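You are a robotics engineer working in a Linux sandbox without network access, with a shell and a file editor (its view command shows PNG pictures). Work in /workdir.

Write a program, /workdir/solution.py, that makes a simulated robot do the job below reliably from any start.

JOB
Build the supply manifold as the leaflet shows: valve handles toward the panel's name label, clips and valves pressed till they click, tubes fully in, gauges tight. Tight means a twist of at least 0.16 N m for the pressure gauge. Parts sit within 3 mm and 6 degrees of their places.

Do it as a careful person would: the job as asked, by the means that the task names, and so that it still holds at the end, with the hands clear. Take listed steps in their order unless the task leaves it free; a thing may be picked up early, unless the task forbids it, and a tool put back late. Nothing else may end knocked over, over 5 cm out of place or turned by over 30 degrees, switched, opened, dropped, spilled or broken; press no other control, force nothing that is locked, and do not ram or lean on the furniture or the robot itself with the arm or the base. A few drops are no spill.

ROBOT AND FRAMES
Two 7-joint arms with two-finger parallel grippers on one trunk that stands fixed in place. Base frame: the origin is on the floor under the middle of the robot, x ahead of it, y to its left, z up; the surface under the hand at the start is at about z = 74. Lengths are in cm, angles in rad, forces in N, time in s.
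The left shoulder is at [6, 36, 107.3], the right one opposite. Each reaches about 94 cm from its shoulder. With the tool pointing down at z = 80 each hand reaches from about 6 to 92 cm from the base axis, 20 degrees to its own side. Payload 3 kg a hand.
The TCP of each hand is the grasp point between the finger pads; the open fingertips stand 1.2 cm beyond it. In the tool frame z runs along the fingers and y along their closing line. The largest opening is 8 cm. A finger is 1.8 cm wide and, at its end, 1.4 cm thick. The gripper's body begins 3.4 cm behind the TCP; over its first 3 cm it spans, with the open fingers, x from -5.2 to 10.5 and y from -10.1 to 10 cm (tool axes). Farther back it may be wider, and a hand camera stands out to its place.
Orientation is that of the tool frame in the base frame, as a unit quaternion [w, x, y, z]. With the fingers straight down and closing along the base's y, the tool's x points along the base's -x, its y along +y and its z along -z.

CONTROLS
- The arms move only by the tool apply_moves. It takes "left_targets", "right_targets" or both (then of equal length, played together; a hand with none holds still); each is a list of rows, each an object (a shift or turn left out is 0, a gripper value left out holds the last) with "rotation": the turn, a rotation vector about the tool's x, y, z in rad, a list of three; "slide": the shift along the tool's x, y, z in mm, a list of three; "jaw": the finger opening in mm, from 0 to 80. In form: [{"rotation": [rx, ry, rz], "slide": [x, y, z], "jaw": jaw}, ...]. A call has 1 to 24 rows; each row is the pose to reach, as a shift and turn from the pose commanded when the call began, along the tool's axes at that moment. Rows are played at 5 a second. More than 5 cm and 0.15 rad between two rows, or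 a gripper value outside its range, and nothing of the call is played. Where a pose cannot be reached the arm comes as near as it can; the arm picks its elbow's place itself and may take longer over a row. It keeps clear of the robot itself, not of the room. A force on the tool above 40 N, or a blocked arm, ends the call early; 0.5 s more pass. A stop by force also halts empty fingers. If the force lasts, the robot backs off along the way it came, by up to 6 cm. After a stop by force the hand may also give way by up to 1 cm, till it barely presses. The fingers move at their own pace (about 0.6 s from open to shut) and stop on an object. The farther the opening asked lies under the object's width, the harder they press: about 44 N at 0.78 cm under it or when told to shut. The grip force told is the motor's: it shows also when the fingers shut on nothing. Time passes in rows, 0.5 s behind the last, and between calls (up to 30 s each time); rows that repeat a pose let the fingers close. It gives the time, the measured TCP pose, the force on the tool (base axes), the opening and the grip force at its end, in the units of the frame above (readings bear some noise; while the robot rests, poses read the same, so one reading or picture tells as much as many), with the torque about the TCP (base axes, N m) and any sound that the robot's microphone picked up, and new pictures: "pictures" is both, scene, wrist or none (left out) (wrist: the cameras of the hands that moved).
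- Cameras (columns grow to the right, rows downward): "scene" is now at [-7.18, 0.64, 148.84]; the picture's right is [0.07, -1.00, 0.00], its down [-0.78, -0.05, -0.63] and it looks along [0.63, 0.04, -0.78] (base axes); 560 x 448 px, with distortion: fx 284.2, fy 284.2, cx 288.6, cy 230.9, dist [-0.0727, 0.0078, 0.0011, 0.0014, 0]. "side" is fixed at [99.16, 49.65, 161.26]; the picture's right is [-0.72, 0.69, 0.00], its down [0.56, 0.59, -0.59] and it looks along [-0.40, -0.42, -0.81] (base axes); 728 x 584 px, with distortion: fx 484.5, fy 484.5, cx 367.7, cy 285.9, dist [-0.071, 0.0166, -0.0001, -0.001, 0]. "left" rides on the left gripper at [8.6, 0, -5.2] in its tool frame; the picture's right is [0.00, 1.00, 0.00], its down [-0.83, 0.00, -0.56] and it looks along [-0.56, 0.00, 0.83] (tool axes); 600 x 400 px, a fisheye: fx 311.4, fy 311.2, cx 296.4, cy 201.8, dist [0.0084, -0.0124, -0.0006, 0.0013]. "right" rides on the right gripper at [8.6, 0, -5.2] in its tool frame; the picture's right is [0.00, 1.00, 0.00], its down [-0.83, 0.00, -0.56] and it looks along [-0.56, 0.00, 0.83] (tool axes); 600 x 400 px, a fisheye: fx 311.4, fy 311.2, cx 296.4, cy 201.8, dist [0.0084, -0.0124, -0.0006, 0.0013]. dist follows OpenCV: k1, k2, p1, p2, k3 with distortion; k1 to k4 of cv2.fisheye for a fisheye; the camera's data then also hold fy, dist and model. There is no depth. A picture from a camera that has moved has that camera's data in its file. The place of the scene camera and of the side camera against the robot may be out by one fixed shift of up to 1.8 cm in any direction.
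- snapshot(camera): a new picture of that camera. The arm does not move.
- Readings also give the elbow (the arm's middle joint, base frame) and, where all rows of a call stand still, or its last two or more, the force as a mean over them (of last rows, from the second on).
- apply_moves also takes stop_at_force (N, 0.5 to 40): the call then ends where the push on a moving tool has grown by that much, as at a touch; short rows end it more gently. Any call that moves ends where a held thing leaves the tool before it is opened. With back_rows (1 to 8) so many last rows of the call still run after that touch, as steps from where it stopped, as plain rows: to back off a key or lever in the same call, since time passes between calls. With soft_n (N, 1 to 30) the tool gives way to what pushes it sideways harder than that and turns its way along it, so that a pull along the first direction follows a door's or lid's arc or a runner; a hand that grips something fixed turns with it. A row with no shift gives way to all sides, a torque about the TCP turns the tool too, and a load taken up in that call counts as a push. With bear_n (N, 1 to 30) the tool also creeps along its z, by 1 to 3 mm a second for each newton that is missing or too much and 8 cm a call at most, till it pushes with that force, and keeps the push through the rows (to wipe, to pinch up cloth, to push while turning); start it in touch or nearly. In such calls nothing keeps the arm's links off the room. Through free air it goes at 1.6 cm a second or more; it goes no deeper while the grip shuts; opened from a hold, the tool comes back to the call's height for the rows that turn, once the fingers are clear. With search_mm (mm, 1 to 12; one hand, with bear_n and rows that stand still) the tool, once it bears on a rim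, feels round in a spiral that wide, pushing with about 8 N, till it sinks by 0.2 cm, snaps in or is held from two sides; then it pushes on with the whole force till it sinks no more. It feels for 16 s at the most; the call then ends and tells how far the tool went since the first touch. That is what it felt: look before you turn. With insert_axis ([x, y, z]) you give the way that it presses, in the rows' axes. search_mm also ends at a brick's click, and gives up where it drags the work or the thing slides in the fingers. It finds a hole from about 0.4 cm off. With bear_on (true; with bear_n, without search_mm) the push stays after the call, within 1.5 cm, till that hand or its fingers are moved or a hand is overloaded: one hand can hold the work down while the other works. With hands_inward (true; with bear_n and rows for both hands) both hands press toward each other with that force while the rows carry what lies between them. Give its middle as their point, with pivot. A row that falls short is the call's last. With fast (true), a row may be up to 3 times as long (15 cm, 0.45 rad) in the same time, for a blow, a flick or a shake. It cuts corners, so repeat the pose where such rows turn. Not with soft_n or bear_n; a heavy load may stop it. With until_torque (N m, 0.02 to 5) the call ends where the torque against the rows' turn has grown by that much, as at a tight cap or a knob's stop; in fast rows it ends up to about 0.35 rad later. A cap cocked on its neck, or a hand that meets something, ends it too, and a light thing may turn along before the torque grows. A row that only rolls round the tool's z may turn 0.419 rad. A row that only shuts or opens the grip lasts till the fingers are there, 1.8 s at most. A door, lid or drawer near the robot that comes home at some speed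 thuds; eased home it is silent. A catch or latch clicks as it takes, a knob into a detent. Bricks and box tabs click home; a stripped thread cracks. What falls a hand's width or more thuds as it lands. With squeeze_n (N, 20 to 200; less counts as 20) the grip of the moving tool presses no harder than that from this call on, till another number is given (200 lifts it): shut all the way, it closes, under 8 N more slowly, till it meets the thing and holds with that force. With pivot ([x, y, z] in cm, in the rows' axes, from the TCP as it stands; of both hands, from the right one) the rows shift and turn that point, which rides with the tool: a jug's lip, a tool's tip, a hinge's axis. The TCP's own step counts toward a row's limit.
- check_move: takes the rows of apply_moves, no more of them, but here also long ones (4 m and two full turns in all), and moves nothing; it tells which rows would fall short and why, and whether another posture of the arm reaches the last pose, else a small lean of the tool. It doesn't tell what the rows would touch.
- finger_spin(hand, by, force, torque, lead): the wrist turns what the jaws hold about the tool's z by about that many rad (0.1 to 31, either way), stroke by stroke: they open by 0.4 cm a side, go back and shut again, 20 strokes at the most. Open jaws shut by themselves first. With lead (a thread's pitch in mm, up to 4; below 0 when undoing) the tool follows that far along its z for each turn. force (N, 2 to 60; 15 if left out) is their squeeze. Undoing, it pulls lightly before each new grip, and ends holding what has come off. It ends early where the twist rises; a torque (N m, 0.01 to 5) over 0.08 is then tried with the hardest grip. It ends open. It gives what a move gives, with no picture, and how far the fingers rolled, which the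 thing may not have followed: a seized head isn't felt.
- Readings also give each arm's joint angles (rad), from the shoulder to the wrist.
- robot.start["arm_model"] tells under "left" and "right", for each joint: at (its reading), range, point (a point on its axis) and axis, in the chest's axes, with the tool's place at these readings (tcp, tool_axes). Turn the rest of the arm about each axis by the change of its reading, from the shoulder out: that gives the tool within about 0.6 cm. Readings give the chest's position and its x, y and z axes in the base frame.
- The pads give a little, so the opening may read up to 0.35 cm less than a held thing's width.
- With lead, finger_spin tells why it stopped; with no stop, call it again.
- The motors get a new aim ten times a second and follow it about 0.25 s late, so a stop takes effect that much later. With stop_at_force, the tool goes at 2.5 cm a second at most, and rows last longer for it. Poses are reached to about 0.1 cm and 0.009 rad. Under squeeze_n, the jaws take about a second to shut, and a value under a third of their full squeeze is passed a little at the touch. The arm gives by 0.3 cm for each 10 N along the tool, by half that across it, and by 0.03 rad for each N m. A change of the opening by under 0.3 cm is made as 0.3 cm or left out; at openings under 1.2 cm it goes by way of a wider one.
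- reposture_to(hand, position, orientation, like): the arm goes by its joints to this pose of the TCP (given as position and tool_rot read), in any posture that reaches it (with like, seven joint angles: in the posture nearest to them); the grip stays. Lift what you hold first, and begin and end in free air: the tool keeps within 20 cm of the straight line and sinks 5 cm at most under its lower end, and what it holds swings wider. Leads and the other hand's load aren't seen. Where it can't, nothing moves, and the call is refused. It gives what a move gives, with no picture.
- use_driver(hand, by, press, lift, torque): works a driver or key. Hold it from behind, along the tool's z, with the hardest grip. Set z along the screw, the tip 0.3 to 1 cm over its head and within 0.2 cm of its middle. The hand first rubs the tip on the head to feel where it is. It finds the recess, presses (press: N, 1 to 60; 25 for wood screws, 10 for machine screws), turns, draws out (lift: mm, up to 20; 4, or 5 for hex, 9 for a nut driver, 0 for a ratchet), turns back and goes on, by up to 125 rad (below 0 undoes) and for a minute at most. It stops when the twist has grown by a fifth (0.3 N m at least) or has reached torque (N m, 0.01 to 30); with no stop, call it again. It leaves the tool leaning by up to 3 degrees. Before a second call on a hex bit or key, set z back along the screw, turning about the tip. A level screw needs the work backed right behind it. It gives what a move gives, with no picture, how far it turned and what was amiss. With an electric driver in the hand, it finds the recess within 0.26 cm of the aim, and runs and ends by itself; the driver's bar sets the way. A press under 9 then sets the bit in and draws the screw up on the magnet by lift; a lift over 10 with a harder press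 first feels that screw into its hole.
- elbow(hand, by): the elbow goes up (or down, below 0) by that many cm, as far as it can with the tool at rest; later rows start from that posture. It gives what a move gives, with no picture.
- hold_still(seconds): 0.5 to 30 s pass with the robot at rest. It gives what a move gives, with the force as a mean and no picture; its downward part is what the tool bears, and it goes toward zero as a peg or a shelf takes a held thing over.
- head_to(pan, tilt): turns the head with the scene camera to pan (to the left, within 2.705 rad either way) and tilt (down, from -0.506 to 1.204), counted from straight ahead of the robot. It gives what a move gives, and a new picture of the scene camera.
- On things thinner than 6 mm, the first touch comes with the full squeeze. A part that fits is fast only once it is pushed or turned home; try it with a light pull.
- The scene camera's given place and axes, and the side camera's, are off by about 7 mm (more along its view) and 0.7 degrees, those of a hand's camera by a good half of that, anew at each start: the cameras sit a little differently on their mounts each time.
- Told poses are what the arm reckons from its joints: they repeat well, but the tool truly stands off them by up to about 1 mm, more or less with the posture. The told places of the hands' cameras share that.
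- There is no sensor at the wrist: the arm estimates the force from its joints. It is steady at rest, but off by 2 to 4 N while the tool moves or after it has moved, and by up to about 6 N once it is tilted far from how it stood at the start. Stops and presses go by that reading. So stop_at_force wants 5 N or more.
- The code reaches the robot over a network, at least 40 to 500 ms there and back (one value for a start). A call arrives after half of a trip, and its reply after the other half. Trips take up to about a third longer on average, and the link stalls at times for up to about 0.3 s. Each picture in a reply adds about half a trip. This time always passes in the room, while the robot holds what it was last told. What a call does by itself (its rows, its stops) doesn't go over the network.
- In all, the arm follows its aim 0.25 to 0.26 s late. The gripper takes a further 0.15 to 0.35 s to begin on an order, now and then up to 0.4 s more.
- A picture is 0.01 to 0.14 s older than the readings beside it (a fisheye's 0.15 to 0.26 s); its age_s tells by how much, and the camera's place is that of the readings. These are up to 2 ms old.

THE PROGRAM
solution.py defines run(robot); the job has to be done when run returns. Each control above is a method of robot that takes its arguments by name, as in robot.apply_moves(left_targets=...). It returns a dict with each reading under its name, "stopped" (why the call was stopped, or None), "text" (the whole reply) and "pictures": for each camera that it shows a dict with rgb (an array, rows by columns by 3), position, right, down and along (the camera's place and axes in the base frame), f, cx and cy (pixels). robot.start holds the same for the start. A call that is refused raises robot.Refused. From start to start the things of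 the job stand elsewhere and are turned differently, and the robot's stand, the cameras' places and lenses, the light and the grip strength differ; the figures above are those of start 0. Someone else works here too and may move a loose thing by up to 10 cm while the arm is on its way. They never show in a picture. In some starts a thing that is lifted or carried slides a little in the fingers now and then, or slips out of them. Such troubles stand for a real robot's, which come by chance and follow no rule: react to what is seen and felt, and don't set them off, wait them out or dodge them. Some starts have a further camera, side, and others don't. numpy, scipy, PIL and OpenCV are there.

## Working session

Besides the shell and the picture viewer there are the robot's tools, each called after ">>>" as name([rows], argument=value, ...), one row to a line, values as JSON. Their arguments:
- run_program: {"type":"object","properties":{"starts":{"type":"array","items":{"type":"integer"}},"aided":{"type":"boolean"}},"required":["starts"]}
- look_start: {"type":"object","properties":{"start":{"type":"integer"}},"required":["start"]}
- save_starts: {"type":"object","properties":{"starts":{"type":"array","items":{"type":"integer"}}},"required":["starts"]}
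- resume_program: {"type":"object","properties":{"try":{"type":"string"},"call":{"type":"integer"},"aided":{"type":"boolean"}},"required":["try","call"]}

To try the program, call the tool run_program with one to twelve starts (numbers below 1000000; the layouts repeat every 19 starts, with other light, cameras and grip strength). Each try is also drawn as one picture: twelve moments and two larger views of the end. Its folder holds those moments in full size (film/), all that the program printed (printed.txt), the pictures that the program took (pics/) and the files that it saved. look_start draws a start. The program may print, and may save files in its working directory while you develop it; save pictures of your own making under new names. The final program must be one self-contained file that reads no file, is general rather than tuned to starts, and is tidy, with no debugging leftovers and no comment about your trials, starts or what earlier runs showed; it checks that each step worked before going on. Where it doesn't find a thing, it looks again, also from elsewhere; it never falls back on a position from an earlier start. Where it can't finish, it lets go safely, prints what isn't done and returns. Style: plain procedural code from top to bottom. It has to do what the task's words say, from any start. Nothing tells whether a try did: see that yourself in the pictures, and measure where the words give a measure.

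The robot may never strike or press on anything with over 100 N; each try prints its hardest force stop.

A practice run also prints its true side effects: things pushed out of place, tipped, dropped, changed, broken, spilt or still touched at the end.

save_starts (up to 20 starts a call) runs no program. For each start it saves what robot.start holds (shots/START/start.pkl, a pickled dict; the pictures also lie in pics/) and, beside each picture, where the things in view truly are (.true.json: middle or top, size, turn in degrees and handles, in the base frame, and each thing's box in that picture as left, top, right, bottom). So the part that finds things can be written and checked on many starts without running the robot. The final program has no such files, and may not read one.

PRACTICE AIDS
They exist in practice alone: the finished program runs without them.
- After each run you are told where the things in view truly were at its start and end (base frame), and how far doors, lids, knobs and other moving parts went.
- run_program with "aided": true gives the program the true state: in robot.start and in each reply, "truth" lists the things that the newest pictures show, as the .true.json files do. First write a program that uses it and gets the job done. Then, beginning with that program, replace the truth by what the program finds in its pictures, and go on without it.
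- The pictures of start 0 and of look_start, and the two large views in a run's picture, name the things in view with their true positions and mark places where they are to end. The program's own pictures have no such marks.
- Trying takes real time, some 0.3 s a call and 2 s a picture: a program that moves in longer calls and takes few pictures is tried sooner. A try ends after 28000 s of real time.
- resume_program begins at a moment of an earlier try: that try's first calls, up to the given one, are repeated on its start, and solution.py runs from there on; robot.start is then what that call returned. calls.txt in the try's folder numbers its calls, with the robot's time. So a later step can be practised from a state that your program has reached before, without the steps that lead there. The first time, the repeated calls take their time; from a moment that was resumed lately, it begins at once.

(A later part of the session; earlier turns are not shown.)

```bash
cd /workdir && ls -la . src && wc -l src/*.py
```

```text
.:
total 24128
drwxr-xr-x  9 agent agent     4096 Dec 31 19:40 .
drwxr-xr-x 22 root  root      4096 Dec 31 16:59 ..
-rw-r--r--  1 agent agent     1731 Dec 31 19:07 G.json
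-rw-r--r--  1 agent agent      343 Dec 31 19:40 a.txt
-rw-r--r--  1 agent agent      199 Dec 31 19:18 alldet.sh
-rw-r--r--  1 agent agent      189 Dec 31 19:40 allplan.sh
-rw-r--r--  1 agent agent      343 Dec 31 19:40 b.txt
-rw-r--r--  1 agent agent     2569 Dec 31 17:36 base.py
drwxr-xr-x  2 agent agent     4096 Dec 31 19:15 det
-rw-r--r--  1 agent agent     2274 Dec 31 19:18 det.py
-rw-r--r--  1 agent agent     2203 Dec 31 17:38 dev.py
-rw-r--r--  1 agent agent     2224 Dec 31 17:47 e1.py
-rw-r--r--  1 agent agent     1027 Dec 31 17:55 e2.py
-rw-r--r--  1 agent agent     2814 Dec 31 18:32 e3.py
-rw-r--r--  1 agent agent     1913 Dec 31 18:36 e3b.py
-rw-r--r--  1 agent agent     1216 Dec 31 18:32 e3lib.py
-rw-r--r--  1 agent agent     2343 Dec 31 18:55 e4.py
-rw-r--r--  1 agent agent    35933 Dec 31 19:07 fit.pkl
-rw-r--r--  1 agent agent     5911 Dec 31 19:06 fitshape.py
-rw-r--r--  1 agent agent     1463 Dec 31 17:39 kin_test.py
-rw-r--r--  1 agent agent 12336144 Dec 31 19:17 la.npy
-rw-r--r--  1 agent agent     1880 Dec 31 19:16 labels.py
-rw-r--r--  1 agent agent 12084160 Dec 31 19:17 lb.npy
-rw-r--r--  1 agent agent     5583 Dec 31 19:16 lib.py
-rw-r--r--  1 agent agent      824 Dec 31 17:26 montage.py
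-rw-r--r--  1 agent agent      693 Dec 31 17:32 mv.py
drwxr-xr-x  2 agent agent     4096 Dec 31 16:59 pics
drwxr-xr-x 34 agent agent     4096 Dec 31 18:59 runs
drwxr-xr-x 29 agent agent     4096 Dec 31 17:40 shots
-rw-r--r--  1 agent agent    44247 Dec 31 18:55 solution.py
drwxr-xr-x  2 agent agent     4096 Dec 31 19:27 src
drwxr-xr-x  3 agent agent     4096 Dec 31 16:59 start0
-rw-r--r--  1 agent agent     1126 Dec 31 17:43 t1.py
-rw-r--r--  1 agent agent      917 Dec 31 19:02 t10.py
-rw-r--r--  1 agent agent      704 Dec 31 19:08 t11.py
-rw-r--r--  1 agent agent      568 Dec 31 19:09 t12.py
-rw-r--r--  1 agent agent      523 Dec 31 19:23 t13.py
-rw-r--r--  1 agent agent     2301 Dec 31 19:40 t14.py
-rw-r--r--  1 agent agent     1683 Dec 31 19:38 t15.py
-rw-r--r--  1 agent agent      692 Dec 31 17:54 t2.py
-rw-r--r--  1 agent agent      280 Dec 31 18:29 t3.py
-rw-r--r--  1 agent agent     1825 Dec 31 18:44 t4.py
-rw-r--r--  1 agent agent      802 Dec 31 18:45 t5.py
-rw-r--r--  1 agent agent      978 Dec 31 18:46 t6.py
-rw-r--r--  1 agent agent     1760 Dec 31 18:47 t7.py
-rw-r--r--  1 agent agent      526 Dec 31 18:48 t8.py
-rw-r--r--  1 agent agent      295 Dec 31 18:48 t8b.py
-rw-r--r--  1 agent agent      302 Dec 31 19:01 t9.py
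-rw-r--r--  1 agent agent     1711 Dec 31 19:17 train.py
drwxr-xr-x  2 agent agent     4096 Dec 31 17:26 v

src:
total 96
drwxr-xr-x 2 agent agent  4096 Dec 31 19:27 .
drwxr-xr-x 9 agent agent  4096 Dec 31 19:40 ..
-rw-r--r-- 1 agent agent  3140 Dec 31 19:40 a_head.py
-rw-r--r-- 1 agent agent  3897 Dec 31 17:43 b_kin.py
-rw-r--r-- 1 agent agent  8911 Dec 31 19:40 c_shapes.py
-rw-r--r-- 1 agent agent  9124 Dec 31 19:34 d_move.py
-rw-r--r-- 1 agent agent 14670 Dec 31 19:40 e_see.py
-rw-r--r-- 1 agent agent 15438 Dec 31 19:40 f_find.py
-rw-r--r-- 1 agent agent 17011 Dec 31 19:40 g_grasp.py
-rw-r--r-- 1 agent agent  2579 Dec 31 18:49 x_dev.py
  110 src/a_head.py
   74 src/b_kin.py
  191 src/c_shapes.py
  211 src/d_move.py
  261 src/e_see.py
  276 src/f_find.py
  291 src/g_grasp.py
   49 src/x_dev.py
 1463 total
```

```bash
cd /workdir && cat src/a_head.py src/b_kin.py src/c_shapes.py
```

```text
"""Builds the supply manifold with two arms and their hand cameras.

Lengths are in cm and angles in rad. A pose is a 4 x 4 matrix; most helpers also take stacks of them.
"""
import functools
import itertools
import math
from types import SimpleNamespace

import cv2
import numpy as np
from scipy import ndimage
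from scipy.linalg import block_diag
from scipy.spatial.distance import cdist
from scipy.spatial.transform import Rotation

ARMS = ("left", "right")
OTHER = {"left": "right", "right": "left"}
SIDE = {"left": 1.0, "right": -1.0}
X, Y, Z = np.eye(3)

state = SimpleNamespace()


class Setback(Exception):
    """A step did not work out; the caller may look again and retry it."""


# ---------------------------------------------------------------- poses

def norm(v):
    return np.linalg.norm(v, axis=-1)


def unit(v):
    v = np.asarray(v, float)
    return v / np.maximum(norm(v), 1e-12)[..., None]


def pose(position=(0, 0, 0), rotation=np.eye(3)):
    position, rotation = np.asarray(position, float), np.asarray(rotation, float)
    out = np.zeros(np.broadcast_shapes(position.shape[:-1], rotation.shape[:-2]) + (4, 4))
    out[..., :3, :3], out[..., :3, 3], out[..., 3, 3] = rotation, position, 1.0
    return out


def shift(x=0.0, y=0.0, z=0.0):
    return pose(np.stack(np.broadcast_arrays(x, y, z), -1))


def spin(vector):
    """The pose that turns by a rotation vector."""
    vector = np.asarray(vector, float)
    matrix = Rotation.from_rotvec(vector.reshape(-1, 3)).as_matrix()
    return pose(rotation=matrix.reshape(vector.shape + (3,)))


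def turn(axis, angle):
    return spin(np.asarray(angle, float)[..., None] * axis)


def turn_vector(poses):
    vector = Rotation.from_matrix(poses[..., :3, :3].reshape(-1, 3, 3)).as_rotvec()
    return vector.reshape(poses.shape[:-2] + (3,))


def inverse(poses):
    back = np.swapaxes(poses[..., :3, :3], -1, -2)
    return pose(-(back @ poses[..., :3, 3:])[..., 0], back)


def place(poses, points):
    """Points (n, 3) carried by a pose, or by each of a stack of poses."""
    return np.asarray(points, float) @ np.swapaxes(poses[..., :3, :3], -1, -2) + poses[..., None, :3, 3]


def frame(position, z_axis, x_hint):
    z_axis = unit(z_axis)
    y_axis = unit(np.cross(z_axis, x_hint))
    return pose(position, np.stack(np.broadcast_arrays(np.cross(y_axis, z_axis), y_axis, z_axis), -1))


def moved(poses, offset):
    """Poses shifted along the base's axes."""
    return pose(poses[..., :3, 3] + offset, poses[..., :3, :3])


def gap(first, second):
    """Distance and angle between poses."""
    step = inverse(first) @ second
    return norm(step[..., :3, 3]), norm(turn_vector(step))


def blend(first, second, shares):
    step = inverse(first) @ second
    shares = np.asarray(shares, float)[:, None]
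    return first @ moved(spin(shares * turn_vector(step)), shares * step[:3, 3])


def combinations(*choices):
    """All products of one pose from each stack, in order."""
    out = np.eye(4)[None]
    for stack in choices:
        out = (out[:, None] @ np.reshape(stack, (1, -1, 4, 4))).reshape(-1, 4, 4)
    return out


DOWN = turn(Y, math.pi)


# ---------------------------------------------------------------- the arms' kinematics

def read_arm_model(arm):
    told = state.reply["arm_model"][arm]
    chest = pose(state.reply["chest position"], np.transpose(state.reply["chest axes"]))
    axes = unit(np.array(told["axis"]) @ chest[:3, :3].T)
    cross = np.array([np.cross(np.eye(3), axis) for axis in axes])
    tool = chest @ frame(told["tcp"], told["tool_axes"][2], told["tool_axes"][0])
    return SimpleNamespace(at=np.array(told["at"]), limits=np.array(told["range"]), axes=axes, cross=cross,
                           points=place(chest, told["point"]), tool=tool)


def forward(arm, angles):
    """Tool poses, Jacobians and joint centres for a stack of joint angles."""
    model = state.model[arm]
    change = (angles - model.at)[..., None, None]
    turns = np.eye(3) + np.sin(change) * model.cross + (1 - np.cos(change)) * (model.cross @ model.cross)
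    links = pose(model.points - (turns @ model.points[..., None])[..., 0], turns)
    for joint in range(1, 7):
        links[:, joint] = links[:, joint - 1] @ links[:, joint]
    axes = (links[..., :3, :3] @ model.axes[..., None])[..., 0]
    centres = (links[..., :3, :3] @ model.points[..., None])[..., 0] + links[..., :3, 3]
    tool = links[:, 6] @ model.tool
    jacobian = np.concatenate([np.cross(axes, tool[:, None, :3, 3] - centres) / 30, axes], -1)
    return tool, np.swapaxes(jacobian, 1, 2), centres


def track(arm, angles, goals, rounds, free=np.ones(7)):
    """Least joint motion toward the goals, as the arm makes it. Gives the angles and what is missed."""
    for done in range(rounds + 1):
        tool, jacobian, _ = forward(arm, angles)
        error = np.concatenate([(goals[:, :3, 3] - tool[:, :3, 3]) / 30, turn_vector(goals @ inverse(tool))], 1)
        if done == rounds:
            return angles, norm(error) * 30
        jacobian = jacobian * free
        across = np.swapaxes(jacobian, 1, 2)
        step = (across @ np.linalg.solve(jacobian @ across + 2e-4 * np.eye(6), error[..., None]))[..., 0]
        angles = angles + step / np.maximum(1.0, np.abs(step).max(1, keepdims=True) / 0.5)


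def joint_room(arm, angles):
    """How far the tightest joint is from its end; a stretched elbow counts as an end."""
    low, high = state.model[arm].limits.T
    return np.minimum(np.minimum(angles - low, high - angles).min(-1), angles[..., 3] - 0.62)


def posture(arm, goals):
    """Elbow-up joint angles for the goals, and their room to the joints' ends (below 0: out of reach)."""
    model = state.model[arm]
    ahead = goals[:, :3, 3] - 15 * goals[:, :3, 2] - model.points[0]
    angles = np.tile([0.0, 0.2, 0.0, 2.0, 0.0, 1.0, -0.8], (len(goals), 1))
    angles[:, 0] = np.arctan2(ahead[:, 1], ahead[:, 0]) * model.axes[0, 2]
    tool = forward(arm, angles)[0]
    swing = np.cross(tool[:, :3, 2], goals[:, :3, 2])
    swing = unit(swing) * np.arctan2(norm(swing), (tool[:, :3, 2] * goals[:, :3, 2]).sum(1))[:, None]
    roll = turn_vector(inverse(spin(swing) @ tool) @ goals)[:, 2]
    angles[:, 6] += roll * np.sign(model.axes[6] @ model.tool[:3, 2])
    angles, missed = track(arm, angles, goals, 10, free=np.array([1, 1, 0, 1, 1, 1, 1.0]))
    middle = model.limits[6].mean()
    angles[:, 6] = (angles[:, 6] - middle + math.pi) % (2 * math.pi) - math.pi + middle
    return angles, np.where(missed < 0.05, joint_room(arm, angles), -1.0)


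def follow(arm, start, paths):
    """Joint angles along a stack of tool paths, and each path's least room to the joints' ends."""
    angles = np.broadcast_to(start, (len(paths), 7))
    trail, room = [], np.full(len(paths), np.inf)
    for index in range(paths.shape[1]):
        angles, missed = track(arm, angles, paths[:, index], 2)
        room = np.minimum(room, np.where(missed < 0.3, joint_room(arm, angles), -1.0))
        trail.append(angles)
    return np.stack(trail, 1), room


# ---------------------------------------------------------------- shapes of the parts and of the hand

COLOURS = ("green", "wood", "brass", "copper", "red", "blue", "black", "white", "other")
SOLID = np.dtype([("pose", float, (4, 4)), ("half", float, 3), ("round", bool), ("colour", int)])

TABLE = 74.0
BOARD, PANEL = 0.9, 1.85
ROW = {"red": 5.0, "blue": -3.8}
SADDLE, PIN = 12.2, 2.06
STUBS, NIPPLE = (-8.4, -3.0, 2.4), 8.0
LEAN = 0.52
PEG, PEGS = 0.45, np.array([(x, y, 0) for x in (4, -2) for y in (-10.5, -3.5, 3.5)] + [(-0.4, 11, 0)])


def box(centre, size, colour="other", turned=np.eye(4)):
    return shift(*centre) @ turned, np.array(size) / 2, False, COLOURS.index(colour)


def rod(centre, radius, length, colour="other", turned=np.eye(4)):
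    return shift(*centre) @ turned, (radius, radius, length / 2), True, COLOURS.index(colour)


def panel_shape(colour):
    solids = [box((0, 0, PANEL / 2), (32.85, 18.85, PANEL), "wood"), box((0, -8.5, PANEL), (12, 1.4, 0.04), "white")]
    for colour, row in ROW.items():
        solids.append(box((0, row - 2.8, PANEL), (7, 1.6, 0.04), colour))
        for end in (-1, 1):
            solids.append(box((end * SADDLE, row, 2.24), (2.0, 5.6, 0.78), colour))
            solids.append(box((end * 14.51, row, 2.95), (0.76, 2.38, 2.2), colour))
            for side in (-1, 1):
                solids.append(rod((end * SADDLE, row + side * PIN, 4.1), 0.49, 2.94, colour))
                solids.append(rod((end * SADDLE, row + side * PIN, 6.13), 0.27, 1.14))
    return solids


def board_shape(colour):
    return [box((0, 0, BOARD / 2), (23.85, 29.85, BOARD), "wood")]


def leaflet_shape(colour):
    return [box((0, 0, 15), (0.3, 42, 30), "white")]


def header_shape(colour):
    solids = [box((0, 0, 0), (26.3, 2.9, 2.9), "brass"), rod((NIPPLE, 0, 2.15), 0.6, 1.4, "brass")]
    solids += [box((end * 13.55, 0, 0), (0.8, 2.75, 2.75), colour) for end in (-1, 1)]
    for along in STUBS:
        solids += [rod((along, 0, 1.67), 1.22, 0.45, "brass"), rod((along, 0, 2.83), 0.77, 1.88, "copper"),
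                   rod((along, 0, 3.78), 0.59, 0.04, "black")]
    return solids


def clip_shape(colour):
    return [box((0, 0, 0), (1.8, 5.8, 1.18), "black")]


def gauge_shape(colour):
    return [rod((0, 0, 1.16), 2.08, 1.94, "black"), rod((0, 0, 2.14), 1.88, 0.04, "white"),
            rod((0, 0, -0.98), 1.04, 2.35, "brass")]


def valve_shape(colour):
    return [rod((0, 0, 0), 1.3, 5.2, "brass"), rod((0, 0, 0), 1.38, 1.8, "brass"), rod((0, 0, 2.78), 1.25, 0.36, "black"),
            rod((0, 0, -2.78), 1.25, 0.36, "black"), rod((0, -1.7, 0), 0.38, 0.8, "brass", turn(X, math.pi / 2)),
            box((0, -2.35, 0), (0.85, 0.6, 3.25), colour)]


def tube_shape(colour):
    return [rod((0, 0, 0), 0.79, 7.5, colour)]


SHAPES = {"panel": panel_shape, "board": board_shape, "leaflet": leaflet_shape, "header": header_shape,
          "clip": clip_shape, "gauge": gauge_shape, "valve": valve_shape, "tube": tube_shape}

PARTS = ("header", "tube", "gauge", "valve", "clip")
ROUND = turn(Z, np.arange(24) * math.pi / 12)
SYMMETRIES = {"panel": np.eye(4)[None], "leaflet": np.eye(4)[None], "header": np.eye(4)[None], "board": ROUND[::12],
              "clip": combinations(ROUND[::12], turn(Y, np.array([0, math.pi]))), "gauge": ROUND,
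              "valve": turn(Y, np.array([0, math.pi])), "tube": combinations(ROUND, turn(Y, np.array([0, math.pi])))}

PALM = np.array([box((0, 0, -4.9), (4.4, 20.6, 3.0)), box((0, 0, -9.0), (6.0, 20.8, 5.2)),
                 box((-4.0, 0, -6.5), (2.5, 3.4, 4.0)), box((9.3, 0, -6.4), (2.6, 2.6, 2.6), turned=turn(Y, -0.6)),
                 box((5.6, 0, -8.0), (7.0, 1.0, 1.0), turned=turn(Y, -0.4)), box((0, 0, -13.5), (6.4, 19, 4.4)),
                 rod((0, 0, -19), 4.6, 16)], SOLID)


def finger_shape(opening):
    solids = []
    for side in (-1, 1):
        solids += [box((0, side * (opening / 2 + 0.73), 0.3), (1.8, 1.46, 1.8)),
                   box((0, side * (opening / 2 + 1.4), -1.1), (2.0, 1.4, 1.0)),
                   box((0, side * (opening / 2 + 1.7), -2.5), (2.1, 1.9, 1.8))]
    return np.array(solids, SOLID)


def placed(where, solids, grown=0.0):
    solids = solids.copy()
    solids["pose"] = where @ solids["pose"]
    solids["half"] += grown
    return solids


def surface(solids, spacing):
    """Points on the solids' surfaces, edges included."""
    points = []
    for solid in solids:
        half = solid["half"]
        ticks = [np.linspace(-reach, reach, 1 + math.ceil(2 * reach / spacing)) for reach in half]
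        if solid["round"]:
            rings = [(half[0], z) for z in ticks[2]]
            rings += [(radius, end * half[2]) for radius in ticks[0][:-1] if radius >= 0 for end in (-1, 1)]
            own = np.array([(radius * math.cos(angle), radius * math.sin(angle), z) for radius, z in rings
                            for angle in np.linspace(0, 2 * math.pi, 2 + int(7 * radius / spacing))[:-1]])
        else:
            own = np.stack(np.meshgrid(*ticks), -1).reshape(-1, 3)
            own = own[(np.abs(own) > half - 1e-9).any(1)]
        points.append(place(solid["pose"], own))
    return np.concatenate(points)


def distance_to(solids, points):
    """Distance from points (..., 3) to the nearest solid; below 0 inside."""
    flat, back = np.float32(points).reshape(-1, 3).T, np.float32(inverse(solids["pose"]))
    own = np.abs(back[:, :3, :3] @ flat + back[:, :3, 3:])
    own[solids["round"], 0], own[solids["round"], 1] = np.hypot(*own[solids["round"], :2].swapaxes(0, 1)), 0
    beyond = own - np.float32(solids["half"])[..., None]
    distances = np.sqrt((np.maximum(beyond, 0) ** 2).sum(1)) + np.minimum(beyond.max(1), 0)
    return distances.min(0).reshape(np.shape(points)[:-1])


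def cast(solids, origins, rays):
    """For unit rays: the distance to the first solid that each meets, and its index (-1: none)."""
    origins = np.broadcast_to(origins, rays.shape)
    centres = solids["pose"][:, :3, 3]
    ahead = rays @ centres.T - (rays * origins).sum(1)[:, None]
    apart = (centres ** 2).sum(1) - 2 * origins @ centres.T + (origins ** 2).sum(1)[:, None] - ahead ** 2
    ray, index = np.nonzero(apart < (solids["half"] ** 2).sum(1))
    axes, half, is_round = solids["pose"][index, :3, :3], solids["half"][index], solids["round"][index]
    start = np.einsum("ni,nij->nj", origins[ray] - centres[index], axes)
    way = np.einsum("ni,nij->nj", rays[ray], axes) + 1e-12
    middle, reach = -start / way, half / np.abs(way)
    slope = (way[:, :2] ** 2).sum(1)
    closest = -(start[:, :2] * way[:, :2]).sum(1) / slope
    inside = (half[:, 0] ** 2 - ((start[:, :2] + closest[:, None] * way[:, :2]) ** 2).sum(1)) / slope
    middle[is_round, :2] = closest[is_round, None]
    reach[is_round, :2] = (np.sign(inside) * np.sqrt(np.abs(inside)))[is_round, None]
    enter, leave = (middle - reach).max(1), (middle + reach).min(1)
    hits = np.nonzero((enter < leave) & (enter > 0))[0]
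    hits = hits[np.argsort(-enter[hits])]
    depth, first = np.full(len(rays), np.inf), np.full(len(rays), -1)
    depth[ray[hits]], first[ray[hits]] = enter[hits], index[hits]
    return depth, first


def rims(solids, spacing):
    """Points on the solids' sharp edges, with the edge's direction, its two faces' normals and its solid."""
    found, owners = [], []
    for index, solid in enumerate(solids):
        half, own = solid["half"], []
        if solid["round"]:
            for angle in np.linspace(0, 2 * math.pi, max(12, int(6.3 * half[0] / spacing)), endpoint=False):
                out = math.cos(angle) * X + math.sin(angle) * Y
                own += [(half * (out + cap), np.cross(Z, out), out, cap) for cap in (Z, -Z)]
        else:
            for along, first, second in ((X, Y, Z), (Y, Z, X), (Z, X, Y)):
                count = round(2 * half @ along / spacing)
                for step, one, two in itertools.product(range(count), (first, -first), (second, -second)):
                    own.append((half * (along * ((2 * step + 1) / count - 1) + one + two), along, one, two))
        own = np.reshape(own, (-1, 4, 3)) @ solid["pose"][:3, :3].T
        own[:, 0] += solid["pose"][:3, 3]
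        found.append(own)
        owners += [index] * len(own)
    return np.concatenate(found), np.array(owners)


@functools.lru_cache(None)
def shape_of(kind, colour):
    solids = np.array(SHAPES[kind](colour), SOLID)
    size = (norm(solids["pose"][:, :3, 3]) + norm(solids["half"])).max()
    spacing = 0.25 if size < 8 else 0.5
    return dict(solids=solids, size=size, spacing=spacing, rims=rims(solids, spacing),
                dense=surface(solids, 0.18), points=surface(solids, 2 * spacing))


def new_thing(kind, colour, where):
    return SimpleNamespace(kind=kind, colour=colour, pose=where, mounted=False, **shape_of(kind, colour))


PALM_POINTS = np.concatenate([surface(PALM[:5], 0.8), surface(PALM[5:], 1.5)])
```

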